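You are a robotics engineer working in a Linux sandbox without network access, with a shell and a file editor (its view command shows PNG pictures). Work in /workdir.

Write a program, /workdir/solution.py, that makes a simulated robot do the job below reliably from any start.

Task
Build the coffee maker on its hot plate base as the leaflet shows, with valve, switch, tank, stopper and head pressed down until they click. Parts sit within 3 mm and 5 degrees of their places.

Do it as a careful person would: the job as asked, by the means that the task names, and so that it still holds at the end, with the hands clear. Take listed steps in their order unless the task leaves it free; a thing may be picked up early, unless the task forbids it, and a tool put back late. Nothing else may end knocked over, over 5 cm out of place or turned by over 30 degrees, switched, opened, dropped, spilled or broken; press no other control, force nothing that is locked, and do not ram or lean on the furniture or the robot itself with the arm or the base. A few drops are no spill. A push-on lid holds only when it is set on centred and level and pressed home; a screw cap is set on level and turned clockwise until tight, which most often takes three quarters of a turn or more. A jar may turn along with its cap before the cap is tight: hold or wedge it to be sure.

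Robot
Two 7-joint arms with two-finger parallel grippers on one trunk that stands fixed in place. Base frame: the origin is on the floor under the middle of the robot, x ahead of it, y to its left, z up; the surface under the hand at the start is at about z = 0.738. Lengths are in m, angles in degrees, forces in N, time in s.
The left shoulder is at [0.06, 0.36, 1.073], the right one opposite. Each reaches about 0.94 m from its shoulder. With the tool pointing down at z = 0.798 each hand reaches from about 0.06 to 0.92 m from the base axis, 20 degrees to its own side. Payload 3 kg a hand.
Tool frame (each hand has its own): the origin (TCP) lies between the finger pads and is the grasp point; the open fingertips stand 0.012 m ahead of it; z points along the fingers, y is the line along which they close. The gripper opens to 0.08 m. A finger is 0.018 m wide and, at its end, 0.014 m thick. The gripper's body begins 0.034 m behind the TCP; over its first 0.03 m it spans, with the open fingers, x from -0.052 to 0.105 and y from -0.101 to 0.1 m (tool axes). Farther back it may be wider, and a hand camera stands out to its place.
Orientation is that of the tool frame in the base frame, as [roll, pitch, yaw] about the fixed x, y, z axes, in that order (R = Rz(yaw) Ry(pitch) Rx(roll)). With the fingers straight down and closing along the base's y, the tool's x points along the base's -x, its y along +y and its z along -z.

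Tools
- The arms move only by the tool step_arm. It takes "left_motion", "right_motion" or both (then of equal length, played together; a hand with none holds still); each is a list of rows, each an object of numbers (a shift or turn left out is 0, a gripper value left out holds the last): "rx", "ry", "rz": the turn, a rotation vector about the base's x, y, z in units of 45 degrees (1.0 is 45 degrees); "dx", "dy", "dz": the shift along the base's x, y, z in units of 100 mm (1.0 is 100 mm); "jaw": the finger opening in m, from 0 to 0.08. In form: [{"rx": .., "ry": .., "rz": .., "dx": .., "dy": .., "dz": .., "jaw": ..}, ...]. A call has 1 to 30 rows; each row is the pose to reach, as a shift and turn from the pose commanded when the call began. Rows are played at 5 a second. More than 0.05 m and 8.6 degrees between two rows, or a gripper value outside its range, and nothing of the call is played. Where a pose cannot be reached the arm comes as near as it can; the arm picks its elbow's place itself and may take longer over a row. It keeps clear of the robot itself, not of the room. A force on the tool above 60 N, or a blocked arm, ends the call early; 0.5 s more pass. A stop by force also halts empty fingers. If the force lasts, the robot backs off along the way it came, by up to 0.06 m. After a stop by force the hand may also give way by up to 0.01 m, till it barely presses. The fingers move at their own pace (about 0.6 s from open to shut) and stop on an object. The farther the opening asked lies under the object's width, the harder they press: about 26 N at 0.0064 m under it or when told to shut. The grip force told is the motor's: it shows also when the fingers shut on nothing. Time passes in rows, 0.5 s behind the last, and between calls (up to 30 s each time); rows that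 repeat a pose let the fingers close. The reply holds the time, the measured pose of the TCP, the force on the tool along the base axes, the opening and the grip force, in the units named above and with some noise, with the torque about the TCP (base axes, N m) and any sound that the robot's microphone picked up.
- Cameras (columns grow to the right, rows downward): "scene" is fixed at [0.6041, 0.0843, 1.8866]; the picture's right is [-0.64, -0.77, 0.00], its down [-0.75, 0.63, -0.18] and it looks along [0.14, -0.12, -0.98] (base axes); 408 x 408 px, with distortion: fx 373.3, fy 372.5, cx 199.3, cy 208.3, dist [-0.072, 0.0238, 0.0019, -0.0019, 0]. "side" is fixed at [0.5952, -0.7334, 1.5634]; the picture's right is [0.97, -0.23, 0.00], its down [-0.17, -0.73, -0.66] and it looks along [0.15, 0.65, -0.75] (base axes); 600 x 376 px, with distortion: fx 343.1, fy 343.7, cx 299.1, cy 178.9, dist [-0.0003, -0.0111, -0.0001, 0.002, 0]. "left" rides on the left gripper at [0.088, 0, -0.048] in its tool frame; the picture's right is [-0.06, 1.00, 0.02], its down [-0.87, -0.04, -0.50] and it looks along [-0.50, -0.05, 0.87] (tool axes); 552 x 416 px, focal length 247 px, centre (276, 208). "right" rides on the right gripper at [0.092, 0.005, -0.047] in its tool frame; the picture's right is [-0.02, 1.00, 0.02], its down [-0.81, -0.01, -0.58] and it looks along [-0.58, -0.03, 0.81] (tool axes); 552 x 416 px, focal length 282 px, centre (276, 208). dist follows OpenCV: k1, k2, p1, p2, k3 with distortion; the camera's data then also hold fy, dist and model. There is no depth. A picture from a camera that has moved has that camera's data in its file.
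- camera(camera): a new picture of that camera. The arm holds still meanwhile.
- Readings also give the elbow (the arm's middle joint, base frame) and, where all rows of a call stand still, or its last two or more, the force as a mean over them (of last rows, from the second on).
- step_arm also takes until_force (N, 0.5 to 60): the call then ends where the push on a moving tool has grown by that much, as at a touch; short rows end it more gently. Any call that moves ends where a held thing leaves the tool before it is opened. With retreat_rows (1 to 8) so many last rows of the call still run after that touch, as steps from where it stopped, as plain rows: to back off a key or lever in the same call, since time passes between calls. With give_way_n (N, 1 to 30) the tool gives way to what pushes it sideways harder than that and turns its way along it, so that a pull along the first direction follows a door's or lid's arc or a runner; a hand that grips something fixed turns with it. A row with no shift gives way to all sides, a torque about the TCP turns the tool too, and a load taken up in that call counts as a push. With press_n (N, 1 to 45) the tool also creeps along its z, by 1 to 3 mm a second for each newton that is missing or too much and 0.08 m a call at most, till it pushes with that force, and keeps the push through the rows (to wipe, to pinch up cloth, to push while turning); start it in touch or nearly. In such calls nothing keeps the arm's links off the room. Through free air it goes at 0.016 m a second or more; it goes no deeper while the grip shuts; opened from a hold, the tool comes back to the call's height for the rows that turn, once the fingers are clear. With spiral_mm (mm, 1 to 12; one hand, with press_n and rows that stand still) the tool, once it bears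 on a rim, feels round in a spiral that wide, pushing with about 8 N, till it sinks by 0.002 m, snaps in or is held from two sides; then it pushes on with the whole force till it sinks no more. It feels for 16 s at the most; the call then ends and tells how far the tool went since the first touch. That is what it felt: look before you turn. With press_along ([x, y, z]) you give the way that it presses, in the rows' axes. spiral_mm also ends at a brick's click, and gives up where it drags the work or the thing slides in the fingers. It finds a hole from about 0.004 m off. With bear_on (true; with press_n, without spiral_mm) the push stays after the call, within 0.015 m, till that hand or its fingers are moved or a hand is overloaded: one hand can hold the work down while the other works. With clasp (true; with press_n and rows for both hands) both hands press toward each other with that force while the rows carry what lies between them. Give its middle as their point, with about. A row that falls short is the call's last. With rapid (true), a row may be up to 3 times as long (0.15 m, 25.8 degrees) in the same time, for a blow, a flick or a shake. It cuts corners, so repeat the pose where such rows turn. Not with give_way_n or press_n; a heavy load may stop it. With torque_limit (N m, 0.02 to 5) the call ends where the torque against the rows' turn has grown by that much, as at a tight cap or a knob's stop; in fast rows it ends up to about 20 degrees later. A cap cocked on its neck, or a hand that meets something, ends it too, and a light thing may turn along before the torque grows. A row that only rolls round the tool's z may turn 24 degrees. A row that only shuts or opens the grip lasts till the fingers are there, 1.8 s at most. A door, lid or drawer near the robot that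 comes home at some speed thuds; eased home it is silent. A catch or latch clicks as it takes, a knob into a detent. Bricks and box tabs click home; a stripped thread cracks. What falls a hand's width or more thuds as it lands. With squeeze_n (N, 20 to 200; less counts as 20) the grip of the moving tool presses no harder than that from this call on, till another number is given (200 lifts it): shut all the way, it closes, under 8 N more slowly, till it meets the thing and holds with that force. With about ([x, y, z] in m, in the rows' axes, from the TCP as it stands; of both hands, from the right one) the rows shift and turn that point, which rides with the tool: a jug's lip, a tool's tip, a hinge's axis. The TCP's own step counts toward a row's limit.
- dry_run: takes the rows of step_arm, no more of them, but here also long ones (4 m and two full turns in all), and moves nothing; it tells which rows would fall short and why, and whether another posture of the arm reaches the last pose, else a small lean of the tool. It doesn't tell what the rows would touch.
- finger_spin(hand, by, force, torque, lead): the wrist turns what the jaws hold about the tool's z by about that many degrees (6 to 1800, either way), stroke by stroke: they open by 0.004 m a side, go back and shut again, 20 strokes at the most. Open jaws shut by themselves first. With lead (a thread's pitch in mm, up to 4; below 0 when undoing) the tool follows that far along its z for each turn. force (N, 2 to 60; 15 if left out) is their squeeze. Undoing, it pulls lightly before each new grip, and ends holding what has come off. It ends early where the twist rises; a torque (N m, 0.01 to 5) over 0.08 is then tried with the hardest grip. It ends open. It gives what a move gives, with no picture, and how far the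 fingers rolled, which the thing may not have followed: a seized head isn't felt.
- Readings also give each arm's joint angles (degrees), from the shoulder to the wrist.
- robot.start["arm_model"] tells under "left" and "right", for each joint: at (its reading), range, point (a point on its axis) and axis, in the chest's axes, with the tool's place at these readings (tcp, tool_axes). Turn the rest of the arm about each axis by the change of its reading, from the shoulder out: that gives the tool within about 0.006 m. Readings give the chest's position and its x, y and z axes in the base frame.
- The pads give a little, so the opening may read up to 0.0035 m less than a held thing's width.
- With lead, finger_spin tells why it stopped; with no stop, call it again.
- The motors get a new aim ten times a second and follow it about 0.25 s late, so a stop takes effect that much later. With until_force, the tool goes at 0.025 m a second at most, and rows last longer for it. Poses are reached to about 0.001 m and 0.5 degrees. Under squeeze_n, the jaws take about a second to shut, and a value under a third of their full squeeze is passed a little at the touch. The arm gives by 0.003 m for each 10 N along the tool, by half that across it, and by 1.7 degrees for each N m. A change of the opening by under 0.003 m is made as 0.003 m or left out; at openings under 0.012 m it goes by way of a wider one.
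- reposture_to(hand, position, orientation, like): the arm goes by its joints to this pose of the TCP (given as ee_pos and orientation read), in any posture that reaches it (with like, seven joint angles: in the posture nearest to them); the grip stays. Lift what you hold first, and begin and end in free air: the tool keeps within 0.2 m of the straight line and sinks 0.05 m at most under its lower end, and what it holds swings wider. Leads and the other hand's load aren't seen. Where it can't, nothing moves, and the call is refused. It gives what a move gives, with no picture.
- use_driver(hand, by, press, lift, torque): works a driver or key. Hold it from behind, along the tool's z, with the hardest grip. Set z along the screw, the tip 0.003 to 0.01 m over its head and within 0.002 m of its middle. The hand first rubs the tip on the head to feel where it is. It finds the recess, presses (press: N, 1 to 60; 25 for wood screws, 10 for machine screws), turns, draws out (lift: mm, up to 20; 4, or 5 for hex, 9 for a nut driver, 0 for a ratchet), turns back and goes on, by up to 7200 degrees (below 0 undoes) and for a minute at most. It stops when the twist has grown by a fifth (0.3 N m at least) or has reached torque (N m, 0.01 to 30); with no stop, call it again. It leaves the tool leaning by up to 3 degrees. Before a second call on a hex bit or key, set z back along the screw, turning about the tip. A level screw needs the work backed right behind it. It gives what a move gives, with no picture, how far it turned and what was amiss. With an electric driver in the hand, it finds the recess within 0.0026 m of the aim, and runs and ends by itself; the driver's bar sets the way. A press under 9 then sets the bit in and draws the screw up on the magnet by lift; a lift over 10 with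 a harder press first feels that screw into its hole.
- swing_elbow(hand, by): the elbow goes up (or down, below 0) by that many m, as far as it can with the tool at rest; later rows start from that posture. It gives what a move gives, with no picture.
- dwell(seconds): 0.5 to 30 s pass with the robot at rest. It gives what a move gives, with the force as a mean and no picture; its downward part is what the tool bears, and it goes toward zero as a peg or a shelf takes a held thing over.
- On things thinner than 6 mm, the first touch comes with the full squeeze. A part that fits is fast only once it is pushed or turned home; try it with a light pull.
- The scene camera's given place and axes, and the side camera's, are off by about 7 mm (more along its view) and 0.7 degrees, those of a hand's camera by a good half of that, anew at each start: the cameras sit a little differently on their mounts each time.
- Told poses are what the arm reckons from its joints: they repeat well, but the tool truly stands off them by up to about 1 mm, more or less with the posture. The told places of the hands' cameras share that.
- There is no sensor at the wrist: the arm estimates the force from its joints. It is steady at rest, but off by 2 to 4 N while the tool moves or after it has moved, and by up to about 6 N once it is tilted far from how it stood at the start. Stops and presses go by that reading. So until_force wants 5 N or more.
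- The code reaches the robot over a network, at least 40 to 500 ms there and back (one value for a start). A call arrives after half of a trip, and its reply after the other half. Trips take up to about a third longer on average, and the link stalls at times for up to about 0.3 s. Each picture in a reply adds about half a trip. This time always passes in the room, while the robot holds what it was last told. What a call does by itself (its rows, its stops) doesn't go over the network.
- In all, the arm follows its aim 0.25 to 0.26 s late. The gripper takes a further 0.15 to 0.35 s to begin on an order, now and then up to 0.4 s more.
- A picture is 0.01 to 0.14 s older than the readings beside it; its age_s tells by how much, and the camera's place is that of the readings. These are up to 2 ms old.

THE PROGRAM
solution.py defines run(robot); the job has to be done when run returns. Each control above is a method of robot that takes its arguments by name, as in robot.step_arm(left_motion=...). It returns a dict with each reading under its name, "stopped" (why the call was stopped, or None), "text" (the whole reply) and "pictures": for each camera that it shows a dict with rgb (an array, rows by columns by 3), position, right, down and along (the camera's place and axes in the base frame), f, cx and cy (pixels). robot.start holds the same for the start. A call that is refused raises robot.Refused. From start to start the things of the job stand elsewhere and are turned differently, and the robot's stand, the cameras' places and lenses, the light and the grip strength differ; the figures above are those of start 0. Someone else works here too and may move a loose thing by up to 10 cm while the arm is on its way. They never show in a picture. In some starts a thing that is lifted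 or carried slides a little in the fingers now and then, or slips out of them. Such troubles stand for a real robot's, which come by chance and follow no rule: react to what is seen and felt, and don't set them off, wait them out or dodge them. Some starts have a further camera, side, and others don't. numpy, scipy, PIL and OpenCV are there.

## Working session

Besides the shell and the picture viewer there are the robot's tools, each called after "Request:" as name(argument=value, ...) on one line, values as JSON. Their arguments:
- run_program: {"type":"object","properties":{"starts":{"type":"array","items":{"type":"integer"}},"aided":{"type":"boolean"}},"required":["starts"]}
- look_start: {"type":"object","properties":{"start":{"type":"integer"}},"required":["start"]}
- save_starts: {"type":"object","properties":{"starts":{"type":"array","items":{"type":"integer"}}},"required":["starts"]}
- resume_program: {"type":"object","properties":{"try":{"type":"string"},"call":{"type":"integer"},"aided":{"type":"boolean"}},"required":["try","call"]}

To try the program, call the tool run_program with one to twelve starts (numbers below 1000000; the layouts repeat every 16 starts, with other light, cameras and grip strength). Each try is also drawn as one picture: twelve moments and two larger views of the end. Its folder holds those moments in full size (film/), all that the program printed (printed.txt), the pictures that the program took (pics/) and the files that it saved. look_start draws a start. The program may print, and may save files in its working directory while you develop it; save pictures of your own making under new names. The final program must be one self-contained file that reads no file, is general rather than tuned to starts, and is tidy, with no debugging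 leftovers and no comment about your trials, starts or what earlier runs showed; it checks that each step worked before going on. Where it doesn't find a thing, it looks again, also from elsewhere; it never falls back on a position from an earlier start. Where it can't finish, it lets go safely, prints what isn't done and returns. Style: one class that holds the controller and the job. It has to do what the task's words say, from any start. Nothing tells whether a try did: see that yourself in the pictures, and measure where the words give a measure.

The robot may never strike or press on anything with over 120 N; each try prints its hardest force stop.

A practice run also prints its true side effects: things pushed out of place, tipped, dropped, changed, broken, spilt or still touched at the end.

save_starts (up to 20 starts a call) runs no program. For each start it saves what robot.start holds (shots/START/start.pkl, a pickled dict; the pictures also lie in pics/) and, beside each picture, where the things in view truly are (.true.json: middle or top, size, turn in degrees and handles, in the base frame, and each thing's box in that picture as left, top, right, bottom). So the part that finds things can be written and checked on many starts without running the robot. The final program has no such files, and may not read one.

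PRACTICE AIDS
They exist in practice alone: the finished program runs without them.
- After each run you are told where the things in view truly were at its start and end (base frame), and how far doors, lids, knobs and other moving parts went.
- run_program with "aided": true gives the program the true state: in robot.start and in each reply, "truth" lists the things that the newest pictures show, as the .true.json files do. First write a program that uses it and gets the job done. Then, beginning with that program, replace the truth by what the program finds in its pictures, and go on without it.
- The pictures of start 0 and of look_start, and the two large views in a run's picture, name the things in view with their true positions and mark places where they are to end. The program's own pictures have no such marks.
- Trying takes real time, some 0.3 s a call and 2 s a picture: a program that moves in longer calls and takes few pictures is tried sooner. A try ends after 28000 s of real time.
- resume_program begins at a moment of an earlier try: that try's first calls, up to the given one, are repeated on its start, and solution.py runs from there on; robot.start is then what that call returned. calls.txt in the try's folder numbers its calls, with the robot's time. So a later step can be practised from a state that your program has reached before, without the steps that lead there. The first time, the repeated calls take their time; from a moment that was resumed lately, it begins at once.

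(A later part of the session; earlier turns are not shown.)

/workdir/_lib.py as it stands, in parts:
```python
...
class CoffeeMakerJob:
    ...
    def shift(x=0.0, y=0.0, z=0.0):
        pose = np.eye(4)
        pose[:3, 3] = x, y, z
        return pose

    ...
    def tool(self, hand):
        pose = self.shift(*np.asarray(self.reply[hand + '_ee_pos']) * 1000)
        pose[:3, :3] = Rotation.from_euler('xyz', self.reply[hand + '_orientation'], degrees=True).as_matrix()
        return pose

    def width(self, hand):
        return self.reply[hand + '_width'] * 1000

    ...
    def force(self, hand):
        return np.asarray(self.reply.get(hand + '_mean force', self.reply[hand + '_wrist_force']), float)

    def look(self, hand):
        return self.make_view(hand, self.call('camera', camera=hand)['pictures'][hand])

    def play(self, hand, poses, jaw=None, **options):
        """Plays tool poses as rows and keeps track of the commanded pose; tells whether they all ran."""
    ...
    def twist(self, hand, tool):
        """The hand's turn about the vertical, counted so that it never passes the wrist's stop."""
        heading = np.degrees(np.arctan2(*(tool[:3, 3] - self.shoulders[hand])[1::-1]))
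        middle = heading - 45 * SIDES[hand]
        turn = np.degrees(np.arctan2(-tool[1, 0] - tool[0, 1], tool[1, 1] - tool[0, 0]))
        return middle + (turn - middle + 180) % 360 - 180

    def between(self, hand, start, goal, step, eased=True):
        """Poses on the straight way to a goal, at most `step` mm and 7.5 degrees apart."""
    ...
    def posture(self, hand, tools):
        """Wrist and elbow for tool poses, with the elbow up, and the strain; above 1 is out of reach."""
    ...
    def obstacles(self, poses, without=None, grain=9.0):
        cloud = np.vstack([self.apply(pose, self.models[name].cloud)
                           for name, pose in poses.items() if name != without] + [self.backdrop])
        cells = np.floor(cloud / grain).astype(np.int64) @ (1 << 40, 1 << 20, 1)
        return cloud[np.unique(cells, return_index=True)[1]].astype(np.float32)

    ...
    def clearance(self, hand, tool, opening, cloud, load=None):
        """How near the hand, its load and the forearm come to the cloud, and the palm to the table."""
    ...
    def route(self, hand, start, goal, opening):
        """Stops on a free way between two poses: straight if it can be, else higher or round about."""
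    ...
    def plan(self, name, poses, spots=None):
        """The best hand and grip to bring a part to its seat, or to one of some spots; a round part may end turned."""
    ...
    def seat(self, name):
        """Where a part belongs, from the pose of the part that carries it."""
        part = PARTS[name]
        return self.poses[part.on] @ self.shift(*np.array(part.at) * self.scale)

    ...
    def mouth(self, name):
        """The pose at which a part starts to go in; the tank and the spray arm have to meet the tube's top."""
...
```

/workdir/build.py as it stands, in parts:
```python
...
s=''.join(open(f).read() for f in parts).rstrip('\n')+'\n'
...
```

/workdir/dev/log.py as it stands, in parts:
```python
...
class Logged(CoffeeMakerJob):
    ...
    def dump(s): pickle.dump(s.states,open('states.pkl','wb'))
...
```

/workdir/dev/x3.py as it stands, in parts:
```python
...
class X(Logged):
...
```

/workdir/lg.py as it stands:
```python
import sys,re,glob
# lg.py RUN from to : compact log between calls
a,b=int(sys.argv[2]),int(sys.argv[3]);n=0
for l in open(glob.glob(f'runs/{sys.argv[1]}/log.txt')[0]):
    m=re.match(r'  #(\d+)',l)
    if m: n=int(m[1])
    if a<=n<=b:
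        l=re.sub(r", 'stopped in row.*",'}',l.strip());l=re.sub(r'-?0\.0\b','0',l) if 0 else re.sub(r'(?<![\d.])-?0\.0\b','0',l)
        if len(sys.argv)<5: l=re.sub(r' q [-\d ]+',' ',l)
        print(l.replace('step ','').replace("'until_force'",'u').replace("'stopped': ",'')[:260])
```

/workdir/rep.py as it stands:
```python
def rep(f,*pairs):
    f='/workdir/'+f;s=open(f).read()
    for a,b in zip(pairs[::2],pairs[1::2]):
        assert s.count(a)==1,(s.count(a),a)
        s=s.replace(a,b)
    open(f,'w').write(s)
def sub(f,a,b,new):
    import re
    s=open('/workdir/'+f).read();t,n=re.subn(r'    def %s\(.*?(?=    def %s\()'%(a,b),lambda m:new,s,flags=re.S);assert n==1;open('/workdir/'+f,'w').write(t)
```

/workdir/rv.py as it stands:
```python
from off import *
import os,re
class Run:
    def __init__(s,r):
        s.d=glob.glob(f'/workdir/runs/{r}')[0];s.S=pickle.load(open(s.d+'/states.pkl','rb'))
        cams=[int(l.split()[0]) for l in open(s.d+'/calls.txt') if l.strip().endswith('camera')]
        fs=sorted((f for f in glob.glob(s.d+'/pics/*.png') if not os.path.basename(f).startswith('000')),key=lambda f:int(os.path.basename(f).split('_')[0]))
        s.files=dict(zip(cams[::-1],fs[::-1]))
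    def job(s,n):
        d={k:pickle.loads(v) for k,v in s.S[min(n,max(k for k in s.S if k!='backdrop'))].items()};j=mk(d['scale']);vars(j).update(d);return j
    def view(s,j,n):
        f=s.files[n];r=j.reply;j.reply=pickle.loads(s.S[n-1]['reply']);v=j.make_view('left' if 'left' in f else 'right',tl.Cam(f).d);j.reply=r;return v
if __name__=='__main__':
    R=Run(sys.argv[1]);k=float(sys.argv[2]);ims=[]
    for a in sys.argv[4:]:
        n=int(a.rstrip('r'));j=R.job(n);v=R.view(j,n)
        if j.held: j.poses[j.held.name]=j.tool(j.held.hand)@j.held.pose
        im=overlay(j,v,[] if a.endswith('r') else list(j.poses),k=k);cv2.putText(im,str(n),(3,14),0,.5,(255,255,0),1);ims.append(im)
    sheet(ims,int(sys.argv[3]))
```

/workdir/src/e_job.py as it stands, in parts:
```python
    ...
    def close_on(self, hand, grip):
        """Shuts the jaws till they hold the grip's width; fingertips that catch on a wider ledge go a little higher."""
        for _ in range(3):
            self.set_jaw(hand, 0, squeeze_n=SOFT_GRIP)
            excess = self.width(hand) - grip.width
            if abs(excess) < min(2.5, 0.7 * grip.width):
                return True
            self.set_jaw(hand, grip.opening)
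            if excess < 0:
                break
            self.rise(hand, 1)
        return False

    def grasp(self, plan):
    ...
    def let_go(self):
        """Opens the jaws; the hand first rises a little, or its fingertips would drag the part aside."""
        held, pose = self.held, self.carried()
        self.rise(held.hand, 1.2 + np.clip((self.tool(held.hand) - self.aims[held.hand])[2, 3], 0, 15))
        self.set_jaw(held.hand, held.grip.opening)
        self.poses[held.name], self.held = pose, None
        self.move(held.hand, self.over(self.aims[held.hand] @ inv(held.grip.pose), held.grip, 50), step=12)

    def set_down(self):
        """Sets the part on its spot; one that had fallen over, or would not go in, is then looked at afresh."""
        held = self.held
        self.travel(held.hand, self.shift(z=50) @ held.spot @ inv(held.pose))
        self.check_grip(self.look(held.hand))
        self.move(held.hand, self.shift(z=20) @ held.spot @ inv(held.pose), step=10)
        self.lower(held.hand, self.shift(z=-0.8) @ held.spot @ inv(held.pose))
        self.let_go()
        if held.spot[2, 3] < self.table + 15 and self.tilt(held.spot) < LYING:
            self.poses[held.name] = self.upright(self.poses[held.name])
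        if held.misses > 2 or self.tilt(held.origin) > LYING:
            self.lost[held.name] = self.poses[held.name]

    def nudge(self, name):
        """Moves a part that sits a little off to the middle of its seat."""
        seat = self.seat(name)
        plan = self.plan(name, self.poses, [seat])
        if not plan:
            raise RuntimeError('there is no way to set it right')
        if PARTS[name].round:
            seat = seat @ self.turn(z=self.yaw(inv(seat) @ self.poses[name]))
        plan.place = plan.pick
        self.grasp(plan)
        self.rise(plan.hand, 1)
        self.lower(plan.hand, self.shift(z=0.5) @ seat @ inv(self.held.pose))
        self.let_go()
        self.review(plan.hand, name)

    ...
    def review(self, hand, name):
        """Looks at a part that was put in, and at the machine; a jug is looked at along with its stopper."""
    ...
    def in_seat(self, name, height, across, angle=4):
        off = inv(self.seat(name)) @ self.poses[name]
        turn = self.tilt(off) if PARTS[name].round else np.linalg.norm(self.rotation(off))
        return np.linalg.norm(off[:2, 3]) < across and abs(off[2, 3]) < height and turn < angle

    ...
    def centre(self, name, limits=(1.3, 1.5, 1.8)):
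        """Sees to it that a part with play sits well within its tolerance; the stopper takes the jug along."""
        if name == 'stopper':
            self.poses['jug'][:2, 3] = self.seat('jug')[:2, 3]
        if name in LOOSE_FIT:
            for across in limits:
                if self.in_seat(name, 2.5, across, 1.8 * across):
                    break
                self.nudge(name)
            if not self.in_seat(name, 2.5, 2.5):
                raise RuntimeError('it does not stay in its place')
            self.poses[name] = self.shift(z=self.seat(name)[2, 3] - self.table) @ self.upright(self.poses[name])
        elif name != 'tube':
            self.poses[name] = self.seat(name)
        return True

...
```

View /workdir/pics/m.png

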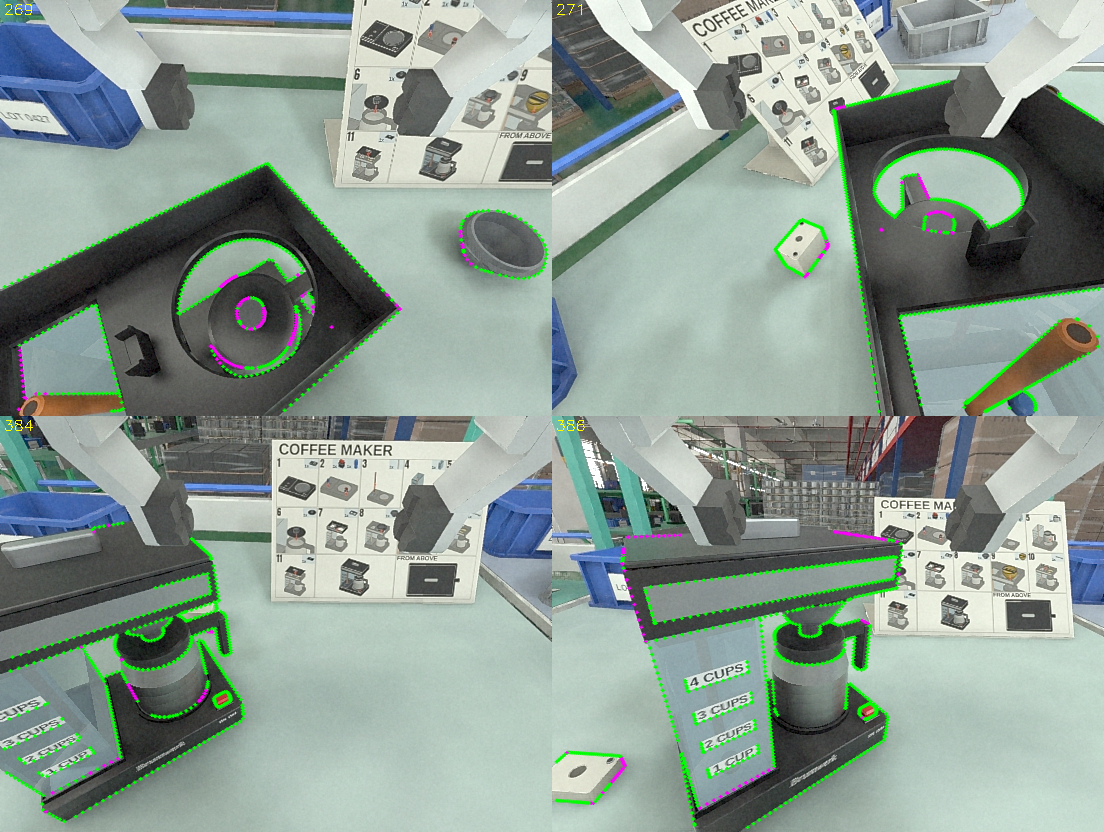

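```bash
cd /workdir && python3 - <<'E'
from rep import *
rep('src/e_job.py','''        """Moves a part that sits a little off to the middle of its seat."""''','''        """Moves a part that sits a little off to the middle of its seat; tells whether a hand could get at it."""''',
'''            raise RuntimeError('there is no way to set it right')
''','''            return False
''',
'''        self.let_go()
        self.review(plan.hand, name)
''','''        self.let_go()
        self.review(plan.hand, name)
        return True
''',
'''                if self.in_seat(name, 2.5, across, 1.8 * across):
                    break
                self.nudge(name)
''','''                if self.in_seat(name, 2.5, across, 1.8 * across) or not self.nudge(name):
                    break
''',
"'it does not stay in its place'","'it sits too far off its place'")
E
cat > dev/force_nudge.py <<'E'
_centre=X.centre
def centre(s,n,*a):
    if a and n=='jug': s.nudge(n)
    return _centre(s,n,*a)
X.centre=centre
E
python3 lg.py 020_start130 289 305 | cut -c1-170; cat build.py; python3 build.py dev/x3.py dev/force_nudge.py
```

```text
#289 cam right
#290 r 6 [-57.3 91.5 -34.0]  -> [703.5 33.2 995.1] F [0 1.4 0.3] w79.8 g0 {'stops so far': '1, the hardest at 136 N'}
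#291 cam right
sight_machine base 0.96 51 [-1.0 0.2 0 0 0 -0.1]
sight_machine base 0.86 842 [-2.2 0.4 0 0 0 -0.1]
sight_tube tube 0.96 112 [0 0 0 -0.1 0.2 0]
<genexpr> jug 0.89 228 [1.4 -0.3 -0.4 0.2 -0.4 0.1]
<genexpr> jug 0.87 229 [0.9 -0.2 -0.2 0.3 0 0.3]
> 291 review jug [1.9 -0.4 -0.4 0.2 -0.4 0.3] true [1.6 -1.1 0.5 0 0] False
> 291 nudge jug
#292 r 30 [72.4 -128.6 -111.7]  -> [775.2 -95.8 882.9] F [0 -0.9 0.9] w27.2 g0 {'stops so far': '1, the hardest at 136 N'}
#293 cam right
sight_part jug 0.96 148 [0.5 -0.1 0 0 0 0.2]
sight_part jug 0.96 150 [0.1 0 0 0 0 0]
#294 r 6 [-6.0 8.5 -32.0]  -> [768.7 -86.6 851.3] F [1.7 -0.6 0.7] w27.2 g0 {'stops so far': '1, the hardest at 136 N'}
#295 cam right
sight_part jug 0.93 75 [-0.1 0 0 0 0 0.1]
sight_part jug 0.95 223 [0 0 0 0 0 -0.1]
#296 r 3 [-0.7 1.2 -4.0]  -> [768.4 -85.6 847.6] F [1.6 0.3 1.2] w27.2 g0 {'stops so far': '1, the hardest at 136 N'}
#297 r 8 [-5.0 6.6 -21.5] {u: 8} -> [763.7 -78.8 825.5] F [1.7 0.9 0.9] w27.2 g0 {'stops so far': '1, the hardest at 136 N'}
#298 r 3 [0.1 -0.1 -2.4] {u: 8} -> [763.8 -79.1 823.4] F [1.5 0.4 1.6] w27.2 g0 {'stops so far': '1, the hardest at 136 N'}
#299 r 3 [0 0 0]  -> [763.8 -79.1 823.6] F [1.4 0.5 1.6] w16.8 g46 {'stops so far': '1, the hardest at 136 N'}
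#300 r 3 [0 0 1.0]  -> [763.8 -79.1 823.9] F [0.9 0.3 1.3] w16.8 g47 {'stops so far': '1, the hardest at 136 N'}
#301 r 3 [-1.3 1.7 -0.2] {u: 8} -> [762.1 -77.0 823.8] F [2.2 -0.9 1.6] w16.8 g46 {'stops so far': '1, the hardest at 136 N'}
#302 r 3 [0.4 -0.3 0] {u: 8} -> [762.2 -77.2 823.5] F [1.6 -1.1 1.4] w16.8 g46 {'stops so far': '1, the hardest at 136 N'}
#303 r 3 [0.3 -0.1 0.1] {u: 8} -> [763.1 -78.1 823.8] F [1.1 -1.3 0] w16.8 g46 {'stops so far': '1, the hardest at 136 N'}
#304 r 3 [0 0 1.2]  -> [763.2 -78.1 824.6] F [1.1 -0.9 0.2] w16.8 g46 {'stops so far': '1, the hardest at 136 N'}
#305 r 3 [0 0 0]  -> [763.3 -78.2 825.7] F [1.2 -0.5 -0.5] w26.9 g0 {'stops so far': '1, the hardest at 136 N'}
import sys,glob
parts=['src/a_shapes.py','src/a2_consts.py']+sorted(glob.glob('src/[b-h]_*.py'))
s=''.join(open(f).read() for f in parts).rstrip('\n')+'\n'
import os,pickle,base64,zlib
if os.environ.get('RES'):
    r,n=os.environ['RES'].split(':');S=pickle.load(open(f'runs/{r}/states.pkl','rb'))
    s+='\nRESUME=%r,%r\n'%(int(n),base64.b64encode(zlib.compress(pickle.dumps({**S[int(n)],'backdrop':pickle.dumps(S['backdrop'].astype('f4').round())}))))
if len(sys.argv)>1: s+='\nLAST=%r;DROP=%r\n'%(os.environ.get('LAST'),{a.split(':')[0]:int(a.split(':')[1]) for a in os.environ.get('DROP','').split(',') if a})+'\n\n'+''.join(open(f).read()+'\n' for f in ['dev/log.py']+sys.argv[1:])
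else: s+='\n\ndef run(robot):\n    CoffeeMakerJob(robot).run()\n'
open('solution.py','w').write(s);compile(s,'solution.py','exec');print(len(s.splitlines()),'lines')
1855 lines
```

Request:
run_program(starts=[160,161,166], aided=true)

```text
start 160: the program ran to its end; ended at 897 s after 516 calls; force stops 0; side effects: none; picture: runs/045_start160/film.png
truly, at the start (base frame, m): hot plate base middle [0.697, -0.018, 0.758], turned -119.0 degrees; riser tube middle [0.888, -0.022, 0.838], turned -94.0 degrees; steel jug middle [0.799, -0.245, 0.783], turned -102.0 degrees; filter cone middle [0.679, -0.442, 0.766], turned -107.0 degrees; mesh filter middle [0.793, -0.401, 0.764], turned -62.0 degrees; spray arm middle [0.595, -0.197, 0.746], turned -93.0 degrees; top cover middle [0.684, 0.353, 0.751], turned -107.0 degrees; inlet valve middle [0.646, 0.185, 0.757], turned -94.0 degrees; rocker switch middle [0.741, -0.187, 0.752], turned -115.0 degrees; water tank middle [0.813, 0.187, 0.813], turned -71.0 degrees; jug stopper middle [0.67, -0.276, 0.749], turned -114.0 degrees; brew head middle [0.862, 0.367, 0.761], turned -83.0 degrees; leaflet middle [1.025, -0.294, 0.875], turned -86.0 degrees
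truly, at the end (base frame, m): hot plate base middle [0.698, -0.022, 0.758], turned -116.0 degrees; riser tube middle [0.727, 0.037, 0.852], turned -15.0 degrees; steel jug middle [0.691, -0.238, 0.772], turned 85.0 degrees; filter cone middle [0.681, -0.056, 0.91], turned -108.0 degrees; mesh filter middle [0.681, -0.057, 0.912], turned -123.0 degrees; spray arm middle [0.704, -0.01, 0.946], turned -116.0 degrees; top cover middle [0.699, -0.021, 0.963], turned -117.0 degrees; inlet valve middle [0.697, 0.051, 0.771], turned -91.0 degrees; rocker switch middle [0.614, -0.07, 0.769], turned -116.0 degrees; water tank middle [0.727, 0.036, 0.845], turned -116.0 degrees; jug stopper middle [0.641, -0.251, 0.781], turned 85.0 degrees; brew head middle [0.698, -0.02, 0.935], turned -117.0 degrees
arm: the base is not where it was
jug: the jug is not to be seen in its seat
jug: the jug is not to be seen in its seat
jug: the jug is not to be seen in its seat
jug: the jug is not to be seen in its seat
jug: the jug is not to be seen in its seat
jug: the jug is not to be seen in its seat
jug: the jug is not to be seen in its seat
jug: the jug is not to be seen in its seat
jug: the jug is not to be seen in its seat
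jug: the jug is not to be seen in its seat
Not done: jug

start 161: the program ran to its end; ended at 902 s after 458 calls; force stops 0; side effects: none; picture: runs/045_start161/film.png
truly, at the start (base frame, m): hot plate base middle [0.701, 0.149, 0.76], turned -69.0 degrees; riser tube middle [0.877, 0.175, 0.842], turned -82.0 degrees; steel jug middle [0.801, -0.027, 0.786], turned -68.0 degrees; filter cone middle [0.817, -0.235, 0.768], turned -110.0 degrees; mesh filter middle [0.697, -0.259, 0.766], turned -92.0 degrees; spray arm middle [0.624, -0.059, 0.748], turned -78.0 degrees; top cover middle [0.618, 0.512, 0.753], turned -56.0 degrees; inlet valve middle [0.597, 0.327, 0.759], turned -82.0 degrees; rocker switch middle [0.696, -0.015, 0.754], turned -73.0 degrees; water tank middle [0.756, 0.354, 0.817], turned -77.0 degrees; jug stopper middle [0.717, -0.13, 0.752], turned -88.0 degrees; brew head middle [0.828, 0.538, 0.763], turned -90.0 degrees
truly, at the end (base frame, m): hot plate base middle [0.701, 0.149, 0.76], turned -69.0 degrees; riser tube middle [0.678, 0.211, 0.856], turned -135.0 degrees; steel jug middle [0.723, 0.096, 0.821], turned -69.0 degrees; filter cone middle [0.715, 0.113, 0.916], turned -41.0 degrees; mesh filter middle [0.714, 0.113, 0.918], turned -69.0 degrees; spray arm middle [0.697, 0.16, 0.953], turned -69.0 degrees; top cover middle [0.701, 0.15, 0.97], turned -69.0 degrees; inlet valve middle [0.645, 0.199, 0.774], turned -61.0 degrees; rocker switch middle [0.679, 0.053, 0.772], turned -69.0 degrees; water tank middle [0.678, 0.211, 0.85], turned -69.0 degrees; jug stopper middle [0.716, 0.115, 0.871], turned 38.0 degrees; brew head middle [0.701, 0.15, 0.941], turned -69.0 degrees
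The coffee maker is built.

start 166: the program ran to its end; ended at 832 s after 414 calls; force stops 0; side effects: none; picture: runs/045_start166/film.png
truly, at the start (base frame, m): hot plate base middle [0.682, 0.007, 0.758], turned -96.0 degrees; riser tube middle [0.867, 0.001, 0.841], turned -91.0 degrees; steel jug middle [0.638, -0.368, 0.784], turned 73.0 degrees; filter cone middle [0.827, -0.184, 0.767], turned -84.0 degrees; mesh filter middle [0.767, -0.366, 0.765], turned -88.0 degrees; spray arm middle [0.599, -0.207, 0.746], turned -98.0 degrees; top cover middle [0.695, 0.386, 0.752], turned -80.0 degrees; inlet valve middle [0.614, 0.194, 0.758], turned -91.0 degrees; rocker switch middle [0.699, -0.159, 0.753], turned -127.0 degrees; water tank middle [0.761, 0.169, 0.816], turned -86.0 degrees; jug stopper middle [0.711, -0.242, 0.75], turned -119.0 degrees; brew head middle [0.902, 0.381, 0.762], turned -88.0 degrees
truly, at the end (base frame, m): hot plate base middle [0.68, 0.006, 0.758], turned -95.0 degrees; riser tube middle [0.686, 0.073, 0.856], turned -129.0 degrees; steel jug middle [0.675, -0.053, 0.82], turned -95.0 degrees; filter cone middle [0.677, -0.032, 0.916], turned -163.0 degrees; mesh filter middle [0.677, -0.032, 0.918], turned -95.0 degrees; spray arm middle [0.681, 0.018, 0.953], turned -95.0 degrees; top cover middle [0.681, 0.007, 0.97], turned -95.0 degrees; inlet valve middle [0.652, 0.076, 0.773], turned -66.0 degrees; rocker switch middle [0.618, -0.072, 0.77], turned -95.0 degrees; water tank middle [0.686, 0.073, 0.849], turned -95.0 degrees; jug stopper middle [0.677, -0.033, 0.87], turned -35.0 degrees; brew head middle [0.68, 0.008, 0.941], turned -95.0 degrees
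The coffee maker is built.
```

```bash
cd /workdir && export OMP_NUM_THREADS=1; for s in 160 161 166; do grep -E "^>" runs/045_start$s/log.txt | grep -E "jug|TROUBLE|head" | cut -c1-140 | head -16; echo; done
```

```text
> 32 pick jug right 2 [49.9 0.0 80.2 7.9 -0.0 179.8] to [830.0 -260.0 738.6 -0.0 -0.0 -118.9]
> 182 pick jug right 1 [49.9 0.0 79.4 0.0 0.0 180.0] 
> 210 review jug [-0.2 0.8 0.2 0.1 -0.0 -0.1] true [-0.1 -0.4 -0.0 0.0 -1.0] False
> 239 pick head left 5 [-22.4 0.0 25.2 11.8 -11.8 89.4] 
> 268 review head [0.1 0.1 0.4 -0.0 0.0 -0.1] true [-0.6 -0.8 0.2 0.0 0.0] True
> 274 review jug [-1.0 0.3 -0.7 -0.0 0.2 -0.3] true [-0.9 -0.8 -0.0 0.0 0.0] False
> 274 nudge jug
> 293 review jug [-0.7 -0.8 -0.6 -0.1 0.3 0.8] true [0.4 -1.2 -0.0 0.0 0.0] False
> 358 TROUBLE arm the base is not where it was
> 516 END switch[-0.7 -0.9 0.0 0.0 0.0] valve[-0.5 0.9 -0.9 0.0 0.0] tube[-0.9 0.2 -0.4 0.0 0.0] tank[-0.3 0.8 -0.5 0.0 0.0] stopper[193.1 4

> 148 pick jug right 7 [-17.6 -30.4 92.9 26.1 -7.0 148.0] 
> 176 review jug [0.2 -0.8 -0.1 0.4 -0.3 1.1] true [-0.7 -0.7 -0.5 0.0 1.0] False
> 226 pick head left 4 [-22.9 0.0 25.5 11.8 -11.8 89.4] 
> 256 review head [0.1 0.1 -0.7 0.0 -0.1 -0.1] true [0.2 0.5 -0.2 0.0 0.0] True
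> 262 review jug [-0.4 -1.6 0.0 -0.1 -0.0 2.3] true [-0.4 0.3 -0.5 0.0 2.0] False
> 262 nudge jug
> 281 review jug [-1.1 0.3 0.4 -0.3 -0.1 0.4] true [-1.9 1.9 -0.5 0.0 0.0] False
> 417 review jug [-1.3 0.4 0.4 -0.1 -0.0 0.2] true [-1.9 1.9 -0.5 0.0 0.0] False
> 417 nudge jug
> 436 review jug [-2.3 1.4 0.1 0.2 0.0 -0.3] true [-1.9 1.9 -0.5 0.0 -1.0] False
> 436 nudge jug
> 455 review jug [-0.6 -0.0 0.5 -0.3 -0.2 0.3] true [-0.9 1.5 -0.5 0.0 0.0] False
> 458 END switch[-1.0 -0.1 0.7 0.0 0.0] valve[-0.4 0.3 -0.2 0.0 0.0] tube[0.3 0.7 -0.7 0.0 0.0] tank[0.1 0.9 0.4 0.0 0.0] jug[-0.9 1.5 -0.5 

> 161 pick jug right 3 [51.4 0.0 83.5 -23.5 0.0 178.5] 
> 190 review jug [-0.3 0.6 -0.2 0.2 -0.1 -0.1] true [-0.4 0.1 0.1 0.0 0.0] False
> 221 pick head left 8 [-23.0 0.0 26.1 15.7 -15.7 89.0] 
> 252 review head [0.2 0.3 -0.1 0.0 -0.0 0.4] true [-0.8 -0.0 0.7 0.0 0.0] True
> 258 review jug [-0.7 -0.9 -0.7 -0.2 -0.0 0.6] true [-1.4 -0.0 0.1 0.0 0.0] False
> 258 nudge jug
> 277 review jug [0.5 -0.1 -0.5 -0.3 0.5 0.2] true [0.6 0.2 0.1 0.0 0.0] False
> 392 review jug [0.7 0.4 -0.6 -0.3 -0.0 0.4] true [0.6 0.2 0.1 0.0 0.0] False
> 392 nudge jug
> 411 review jug [0.1 0.6 -0.7 -0.2 -0.0 -0.2] true [0.6 0.2 0.1 0.0 0.0] False
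> 414 END switch[-0.1 0.2 0.7 0.0 0.0] valve[-0.6 0.8 0.7 0.0 0.0] tube[-0.5 0.1 0.7 0.0 0.0] tank[-0.7 0.3 0.8 0.0 0.0] jug[0.6 0.2 0.1 0.0
```

```bash
cd /workdir && export OMP_NUM_THREADS=1 && python3 lg.py 045_start160 292 362 | grep -vE "sight_tube|check_grip|sight_part" | cut -c1-130
```

```text
#292 r 8 [-34.9 81.9 31.6]  -> [661.2 -42.4 1043.8] F [-0.2 -1.5 0] w79.9 g0 
#293 cam right
sight_machine base 0.93 223 [0 0.3 0 0 0 -0.2]
<genexpr> jug 0.82 171 [-0.6 -0.4 -1.0 0 0.4 0.8]
<genexpr> jug 0.83 173 [-0.3 -0.3 -0.7 0.1 0.2 0.6]
> 293 review jug [-0.7 -0.8 -0.6 -0.1 0.3 0.8] true [0.4 -1.2 0 0 0] False
> 293 pick cone right 3 [0.2 41.7 56.5 0 5.0 0]
#294 r 18 [16.7 -358.0 -188.7]  -> [677.5 -400.3 854.4] F [-0.5 0.1 1.7] w13.0 g0 
#295 cam right
#296 r 6 [0.9 0.1 -32.0]  -> [678.2 -400.6 823.1] F [0.2 0.4 2.1] w13.0 g0 
#297 cam right
#298 r 3 [-0.1 0 -4.0]  -> [678.4 -400.9 819.3] F [0 0 1.9] w13.0 g0 
#299 r 8 [0 0 -21.5] {u: 8} -> [678.5 -400.9 797.4] F [0.1 1.3 1.4] w13.0 g0 
#300 r 3 [-0.1 0.3 -2.4] {u: 8} -> [678.6 -399.9 795.7] F [0.3 0.6 1.6] w13.0 g0 
#301 r 3 [0 0 0] {'squeeze_n': 20} -> [678.1 -399.8 796.1] F [0 -0.1 2.3] w3.2 g20 
#302 r 3 [0 0 0] {'squeeze_n': 200} -> [678.2 -399.8 796.1] F [-0.3 -0.3 3.0] w2.9 g47 
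#303 r 8 [0 0 60.0]  -> [678.2 -400.0 855.2] F [1.1 1.0 -2.2] w2.9 g47 
#304 cam right
#305 r 30 [-0.2 391.2 155.1]  -> [678.1 -9.3 1010.5] F [0.5 0.1 0.5] w2.8 g47 
#306 cam right
sight_machine base 0.74 127 [0.4 -0.2 0 0 0 -0.1]
sight_machine head 0.95 295 [0.3 0 0 0 0 0.1]
#307 r 6 [-0.5 -0.5 -18.0] {u: 8} -> [677.9 -9.1 992.1] F [0.7 -0.3 1.5] w2.8 g47 
#308 cam right
sight_machine base 0.78 168 [0.2 0 0 0 0 0]
sight_machine head 0.95 281 [0 0.2 0 0 0 0]
#309 r 3 [0.1 -0.2 -4.0] {u: 8} -> [677.7 -9.3 987.9] F [0.8 -0.2 1.6] w2.8 g47 
#310 r 3 [-0.1 -0.3 -2.2] {u: 8} -> [677.6 -9.8 986.2] F [0.8 -0.2 1.0] w2.8 g47 
#311 r 3 [0 0 -2.8] {u: 8} -> [677.7 -9.5 983.2] F [0.8 -0.4 1.3] w2.8 g46 
over [-0.4 -0.1 43.1 -0.1 0 0.1] true [-1.0 -0.9 41.8 0 0]
#312 r 14 [0 0 -51.1] {u: 6} -> [677.6 -9.8 941.2] F [0.2 0.3 1.8] w2.9 g47 {'TOUCH'}
down [0 -0.1 1.1 -0.2 0 0.1] true [0.3 -1.3 -0.2 0 0]
#313 r 3 [0 0 1.2]  -> [677.6 -9.9 942.4] F [0.1 0.4 0] w2.8 g47 
#314 r 3 [0 0 0]  -> [677.6 -9.8 942.4] F [0.1 0.4 0.4] w12.7 g0 
#315 r 8 [0 0 50.0]  -> [677.1 -10.0 992.1] F [1.3 0.3 -0.8] w12.7 g0 
#316 r 6 [-14.4 -38.5 78.6]  -> [662.8 -48.2 1071.1] F [1.5 0.4 -0.8] w79.7 g0 
#317 cam right
#318 r 8 [42.4 -79.8 0]  -> [705.3 -128.3 1070.9] F [-1.1 1.0 0.5] w79.7 g0 
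#319 cam right
sight_machine base 0.86 191 [0.1 -0.1 0 0 0 0.1]
sight_machine head 0.90 482 [-0.4 -0.1 0 0 0 -0.1]
<genexpr> cone 0.67 142 [-0.2 -0.2 0.2 -0.2 -0.1 0]
<genexpr> cone 0.66 144 [-0.1 0.1 0.8 -0.2 -0.1 0]
> 319 review cone [0 -0.1 1.3 -0.4 -0.2 0.1] true [-0.1 -0.4 -0.2 0 0] False
> 319 pick mesh right 3 [0 0 46.8 0 0 180.0]
#320 r 15 [86.8 -274.0 -225.5]  -> [792.1 -402.2 845.3] F [0.2 0.4 1.4] w17.6 g0 
#321 cam right
#322 r 6 [0.7 0.4 -32.0]  -> [793.3 -402.0 813.4] F [0.1 0.1 2.8] w17.6 g0 
#323 cam right
#324 r 3 [0 -0.1 -4.0]  -> [793.3 -401.9 809.8] F [0 -0.2 2.8] w17.6 g0 
#325 r 8 [0 0 -21.5] {u: 8} -> [792.9 -402.0 787.8] F [0.2 0.7 1.9] w17.6 g0 
#326 r 3 [-0.1 -0.1 -2.4] {u: 8} -> [792.8 -401.9 785.7] F [0.1 0.9 1.7] w17.6 g0 
#327 r 3 [0 0 0] {'squeeze_n': 20} -> [792.8 -401.9 785.7] F [0 0.6 1.7] w7.1 g19 
#328 r 3 [0 0 0] {'squeeze_n': 200} -> [792.8 -401.9 785.9] F [-0.1 0.2 2.0] w6.7 g47 
#329 r 8 [0 0 60.0]  -> [792.7 -402.0 845.7] F [0.6 0 -1.2] w6.7 g46 
#330 cam right
#331 r 28 [-114.5 351.1 169.1]  -> [677.8 -51.4 1014.6] F [0.5 0.2 1.4] w6.7 g47 
#332 cam right
sight_machine base 0.89 94 [-0.2 0 0 0 0 -0.1]
sight_machine base 0.84 241 [0.3 0.3 0 0 0 -0.1]
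sight_machine head 0.83 128 [-0.1 0 0 0 0 0]
#333 r 6 [0.1 -0.3 -18.0] {u: 8} -> [678.5 -51.1 996.5] F [0.7 -1.0 1.4] w6.7 g48 
#334 cam right
sight_machine base 0.93 155 [-0.4 0 0 0 0 -0.1]
sight_machine head 0.85 121 [0.3 0.2 0 0 0 0.1]
#335 r 3 [0.2 0 -4.0] {u: 8} -> [678.7 -51.3 993.0] F [1.2 -1.2 1.4] w6.7 g47 
#336 r 3 [-0.1 0 -2.8] {u: 8} -> [678.6 -51.1 990.0] F [0.8 -0.8 1.4] w6.7 g47 
#337 r 3 [0 -0.2 -2.4] {u: 8} -> [678.4 -51.1 987.7] F [1.1 -0.4 1.3] w6.7 g47 
over [-0.1 -0.2 53.9 0.1 0 -0.1] true [-0.1 -0.4 53.8 0 -1.0]
#338 r 16 [0 0 -61.9] {u: 6} -> [679.2 -51.2 934.0] F [-0.1 1.7 1.3] w6.7 g47 {'TOUCH'}
down [-0.4 0.5 0.2 0.1 0 -0.1] true [-1.0 -0.9 -0.2 0 -1.0]
#339 r 3 [0 0 1.2]  -> [679.2 -51.1 934.9] F [-0.2 1.9 0.7] w6.7 g47 
#340 r 3 [0 0 0]  -> [679.2 -51.1 934.9] F [-0.1 1.9 0.8] w17.6 g0 
#341 r 8 [0 0 50.0]  -> [678.5 -51.3 985.4] F [0.3 0.2 -1.0] w17.6 g0 
#342 r 5 [-7.7 -8.3 79.0]  -> [670.9 -59.9 1063.9] F [-0.3 0.6 -1.6] w79.9 g0 
#343 cam right
#344 r 8 [-43.7 74.4 0]  -> [626.9 14.9 1064.3] F [0 0.1 0.8] w79.9 g0 
#345 cam right
sight_machine base 0.92 219 [-0.1 -0.3 0 0 0 0.3]
sight_machine head 0.91 518 [0 0 0 0 0 -0.2]
<genexpr> mesh 0.77 492 [-0.1 -0.2 0.7 0.2 -0.1 0.4]
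<genexpr> mesh 0.77 493 [-0.3 0.3 1.0 0.2 0 0.3]
> 345 review mesh [-0.5 0.5 0.9 0.3 -0.1 0.2] true [-1.0 -0.9 -0.2 0 -1.0] False
> 345 pick arm right 6 [-30.7 0 14.7 23.5 0 178.5]
#346 r 19 [-30.8 -181.5 -250.9]  -> [596.2 -167.3 812.9] F [0.8 0.9 1.0] w22.8 g0 
#347 cam right
#348 r 6 [0.6 -0.4 -32.0]  -> [596.8 -167.0 781.2] F [1.1 0.7 1.7] w22.8 g0 
#349 cam right
#350 r 3 [0.2 0.1 -4.0]  -> [597.4 -167.3 777.0] F [0.5 1.0 1.9] w22.8 g0 
#351 r 8 [0 0 -21.5] {u: 8} -> [597.7 -166.8 755.8] F [-0.4 0.3 1.9] w22.8 g0 
#352 r 3 [-0.3 -0.4 -2.5] {u: 8} -> [597.4 -167.9 753.0] F [-0.4 0.6 2.2] w22.8 g0 
#353 r 3 [0 0 0] {'squeeze_n': 20} -> [597.3 -167.9 753.0] F [-0.6 0.6 2.3] w12.7 g19 
#354 r 3 [0 0 0] {'squeeze_n': 200} -> [597.3 -167.9 753.0] F [-0.6 0.6 2.4] w12.3 g47 
#355 r 8 [0 0 60.0]  -> [597.0 -167.6 813.5] F [0.4 0.5 -1.3] w12.3 g46 
#356 cam right
#357 r 22 [119.8 186.5 179.8]  -> [715.1 18.9 997.1] F [-7.7 -3.3 9.7] w12.3 g47 
#358 cam right
sight_machine base 0.00 0 [0 0 0 0 0 0]
sight_machine base 0.03 220 [0 -0.1 0 0 0 -0.1]
> 358 TROUBLE arm the base is not where it was
#359 r 6 [-9.5 -12.6 26.4]  -> [706.8 6.2 1019.8] F [0.6 1.7 -0.3] w12.2 g47 
#360 cam right
#361 r 9 [-117.4 -8.8 -22.6]  -> [589.8 -2.3 995.9] F [-0.3 1.7 1.5] w12.2 g47 
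#362 cam right
```

View /workdir/runs/045_start160/film.png

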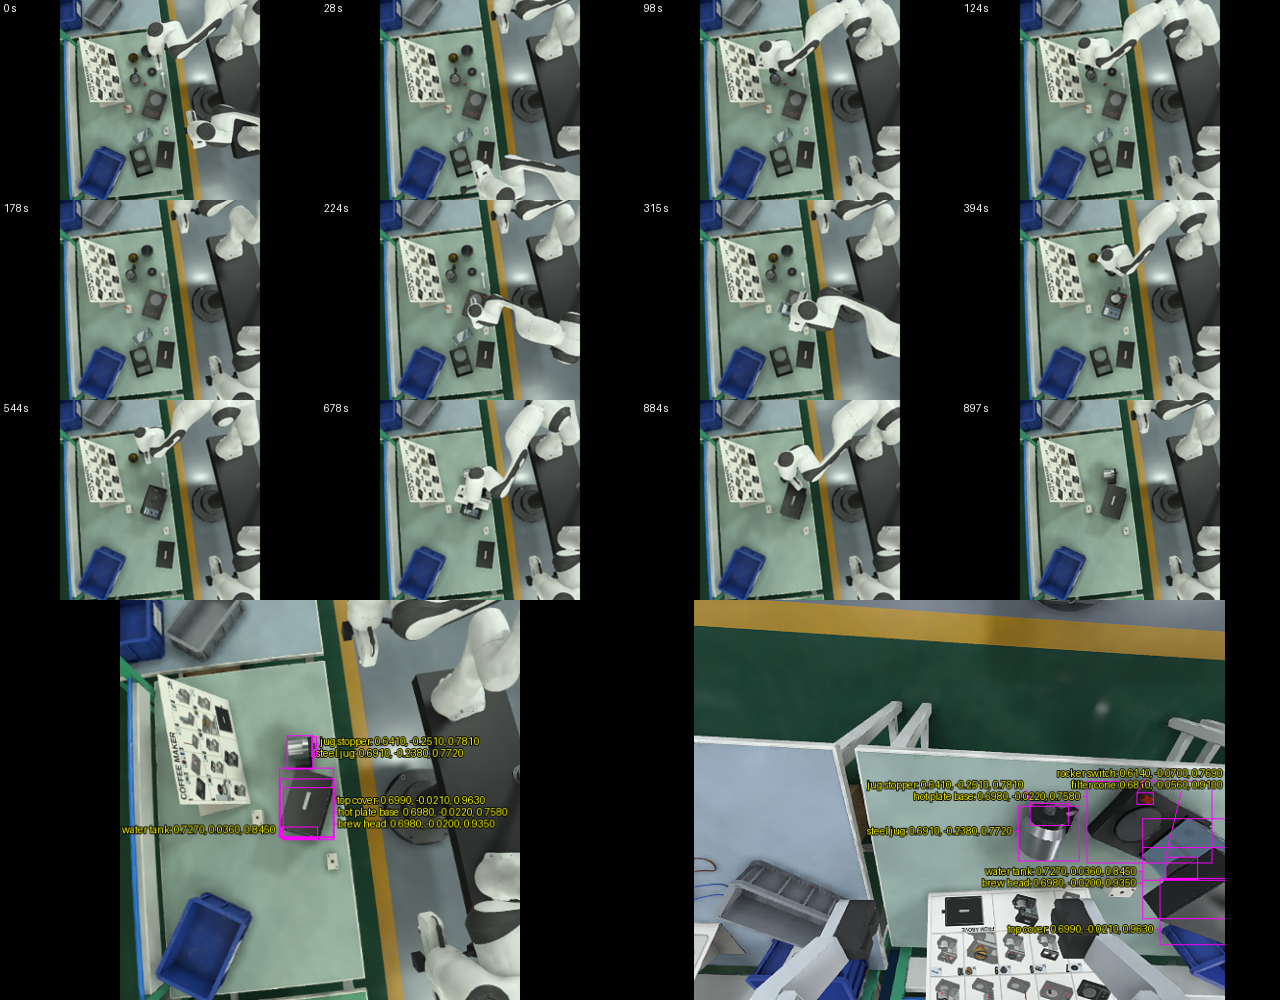

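```bash
cd /workdir && export OMP_NUM_THREADS=1; python3 rv.py 045_start160 1 2 356 358 360r 362r; cat > t33.py <<'E'
from rv import *
R=Run(sys.argv[1]);n=int(sys.argv[2]);j=R.job(n-1);k=R.job(n+1);h=j.held.hand
goal=j.shift(z=30)@j.mouth(j.held.name)@inv(j.held.pose);s=j.aims[h]
r=j.route(h,s,goal,j.width(h));cloud=j.obstacles(j.poses,grain=3.)
print([x[:3,3].round() for x in [s]+r])
stops=[s]+r
P=[p for a,b in zip(stops,r) for p in j.between(h,a,b,30)]
for p in P: print(p[:3,3].round(),round(j.twist(h,p)),'gap %.0f'%j.clearance(h,p,j.width(h),cloud,j.held),'strain %.2f'%j.posture(h,p).strain[0])
for m in (n-1,n,n+2): q=R.job(m+1).reply;print(m,q[h+'_joint angles'],q[h+'_orientation'],q[h+'_elbow'],q['time'])
print(R.job(n+1).reply['text'])
E
python3 t33.py 045_start160 357
```

```text
[array([ 597., -168.,  813.]), array([ 597., -168., 1013.]), array([ 673.,   -6., 1013.]), array([717.,  19., 993.])]
[ 597. -168.  823.] 87 gap 25 strain 0.58
[ 597. -168.  842.] 87 gap 28 strain 0.53
[ 597. -168.  870.] 87 gap 24 strain 0.43
[ 597. -168.  899.] 87 gap 24 strain 0.33
[ 597. -168.  928.] 87 gap 31 strain 0.23
[ 597. -168.  956.] 87 gap 37 strain 0.12
[ 597. -168.  985.] 87 gap 37 strain 0.00
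[ 597. -168. 1004.] 87 gap 37 strain 0.00
[ 597. -168. 1013.] 87 gap 37 strain 0.00
[ 601. -159. 1013.] 85 gap 37 strain 0.00
[ 610. -141. 1013.] 82 gap 37 strain 0.00
[ 622. -114. 1013.] 78 gap 37 strain 0.00
[ 635.  -87. 1013.] 74 gap 37 strain 0.00
[ 648.  -60. 1013.] 70 gap 37 strain 0.00
[ 661.  -33. 1013.] 65 gap 37 strain 0.00
[ 669.  -15. 1013.] 62 gap 37 strain 0.00
[ 673.   -6. 1013.] 61 gap 37 strain 0.00
[ 681.   -2. 1010.] 61 gap 37 strain 0.00
[ 695.    6. 1003.] 61 gap 37 strain 0.00
[710.  15. 996.] 61 gap 31 strain 0.00
[717.  19. 993.] 61 gap 28 strain 0.00
356 [15.0, 36.3, 17.9, 82.5, -4.0, 50.4, -29.7] [-179.9, 14.2, -119.6] [0.2951, -0.2712, 1.2811] 648.5
357 [15.0, 36.3, 17.9, 82.5, -4.0, 50.4, -29.7] [-179.9, 14.2, -119.6] [0.2951, -0.2712, 1.2811] 648.5
359 [20.0, 40.2, 14.4, 68.2, -9.7, 72.8, -27.0] [-179.9, 0.0, -119.0] [0.302, -0.25, 1.2632] 651.5
time: 648.5
left_ee_pos: [0.4694, 0.4198, 1.1086]
left_orientation: [-179.9, 0.2, -180.0]
left_wrist_force: [0.8, -0.1, -0.5]
left_wrist_torque: [-0.12, 0.31, -0.18]
left_width: 0.0799
left_finger_force: 0.0
left_joint angles: [-3.2, -25.1, -4.7, 138.8, -2.0, 66.1, -6.6]
left_elbow: [0.0001, 0.363, 1.394]
right_ee_pos: [0.7151, 0.0189, 0.9971]
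right_orientation: [-179.9, 14.2, -119.6]
right_wrist_force: [-7.7, -3.3, 9.7]
right_wrist_torque: [-0.75, 0.32, -0.35]
right_width: 0.0123
right_finger_force: 47.2
right_joint angles: [15.0, 36.3, 17.9, 82.5, -4.0, 50.4, -29.7]
right_elbow: [0.2951, -0.2712, 1.2811]
right joints allow a turn about the tool's z of: [160.0, -200.0]
chest position: [-0.0006, -0.0002, 1.0732]
chest axes: [[1.0, 0.0, 0.0004], [0.0, 1.0, 0.0001], [-0.0004, -0.0001, 1.0]]
```

View /workdir/pics/m.png

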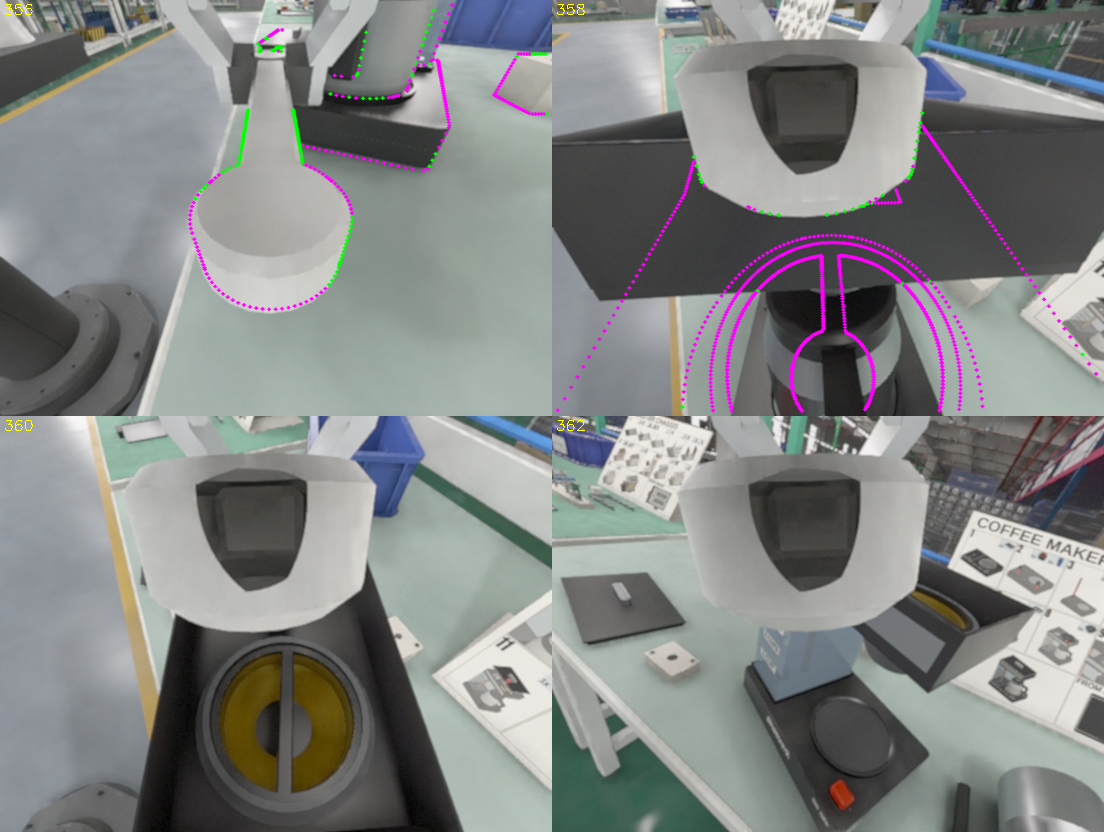

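```bash
cd /workdir && grep -E "^ *35[3-9] " runs/045_start160/calls.txt; cat dev/log.py; cat > dev/x9.py <<'E'
def run(robot):
    s=Logged(robot);h=s.held.hand
    goal=s.shift(z=30)@s.mouth('arm')@inv(s.held.pose);r=s.route(h,s.aims[h],goal,s.width(h))
    P=[p for a,b in zip([s.aims[h]]+r,r) for p in s.between(h,a,b,30)]
    for i in range(0,len(P),3):
        s.play(h,P[i:i+3]);print(i,s.tool(h)[:3,3].round(),s.force(h),s.reply[h+'_wrist_torque'],s.reply[h+'_joint angles']);s.look(h)
    s.dump();s.out.flush()
E
RES=045_start160:355 python3 build.py dev/x9.py
```

```text
353 639.6 s step_arm
354 640.9 s step_arm
355 643.1 s step_arm
356 643.2 s camera
357 648.5 s step_arm
358 648.6 s camera
359 651.5 s step_arm
import pickle,time,traceback
np.set_printoptions(precision=2,suppress=True,linewidth=200)
LONG=dict(base='hot plate base',tube='riser tube',jug='steel jug',cone='filter cone',mesh='mesh filter',arm='spray arm',cover='top cover',valve='inlet valve',switch='rocker switch',tank='water tank',stopper='jug stopper',head='brew head')
def f1(v): return '['+' '.join('%.1f'%a for a in np.ravel(v))+']'
class Logged(CoffeeMakerJob):
    def __init__(s,robot):
        s.n=0;s.out=open('log.txt','w');s.full=open('texts.txt','w');s.truth={t['name']:t for t in robot.start.get('truth',[])};s.t0=time.process_time();s.states={}
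        robot.start.setdefault('arm_model',{h:{'point':[[.06,.36*g,0]]} for h,g in SIDES.items()})
        super().__init__(robot);s.resumed='RESUME' in globals()
        if s.resumed:
            import base64,zlib
            s.n=RESUME[0];vars(s).update({k:pickle.loads(v) for k,v in pickle.loads(zlib.decompress(base64.b64decode(RESUME[1]))).items()});s.set_scale(s.scale)
    def log(s,*a): print(*a,file=s.out,flush=True)
    def six(s,p): return f1(np.r_[p[:3,3],s.rotation(p)])
    def call(s,control,**a):
        s.states[s.n]={k:pickle.dumps(v) for k,v in vars(s).items() if k in('poses','mounts','scale','table','built','held','brackets','aims','lost','room','clicked')}
        s.states[s.n]['reply']=pickle.dumps({k:v for k,v in s.reply.items() if k!='pictures'})
        s.states['backdrop']=s.backdrop
        r=super().call(control,**a);s.n+=1
        print(s.n,control,r['text'],file=s.full,flush=True)
        for t in r.get('truth',[]): s.truth[t['name']]=t
        h=a.get('hand') or ('left' if 'left_motion' in a else 'right')
        extra={k:v for k,v in r.items() if not k.startswith(('left','right','chest')) and k not in('text','time','pictures','truth') and v}
        if 'stopped' in extra: extra['stopped']=extra['stopped'].split('): ',1)[-1].replace('the force on the tool changed by as much as was asked','TOUCH').split('; the commanded')[0]
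        if control=='camera': s.log('  #%d cam'%s.n,a['camera'],extra or '')
        elif control=='dry_run': s.log('  #%d dry'%s.n,extra)
        else:
            rows=a.get(h+'_motion',[{}])
            s.log('  #%d'%s.n,control[:4],h[0],len(rows),f1([rows[-1].get(k,0)*100 for k in('dx','dy','dz')]),{k:v for k,v in a.items() if 'motion' not in k and control=='step_arm'} or '','->',f1(s.tool(h)[:3,3]),'F',f1(s.force(h)),'w%.1f'%s.width(h),'g%.0f'%r[h+'_finger_force'],'q',*[int(q) for q in r[h+'_joint angles'][2:]],extra or '')
        return r
    def dump(s): pickle.dump(s.states,open('states.pkl','wb'))
    def true_pose(s,n):
        t=s.truth[LONG[n]];c=s.models[n].centre
        return s.shift(*np.array(t['centre'])*1000)@s.turn(z=t['yaw'])@s.shift(*-c)
1803 lines
```

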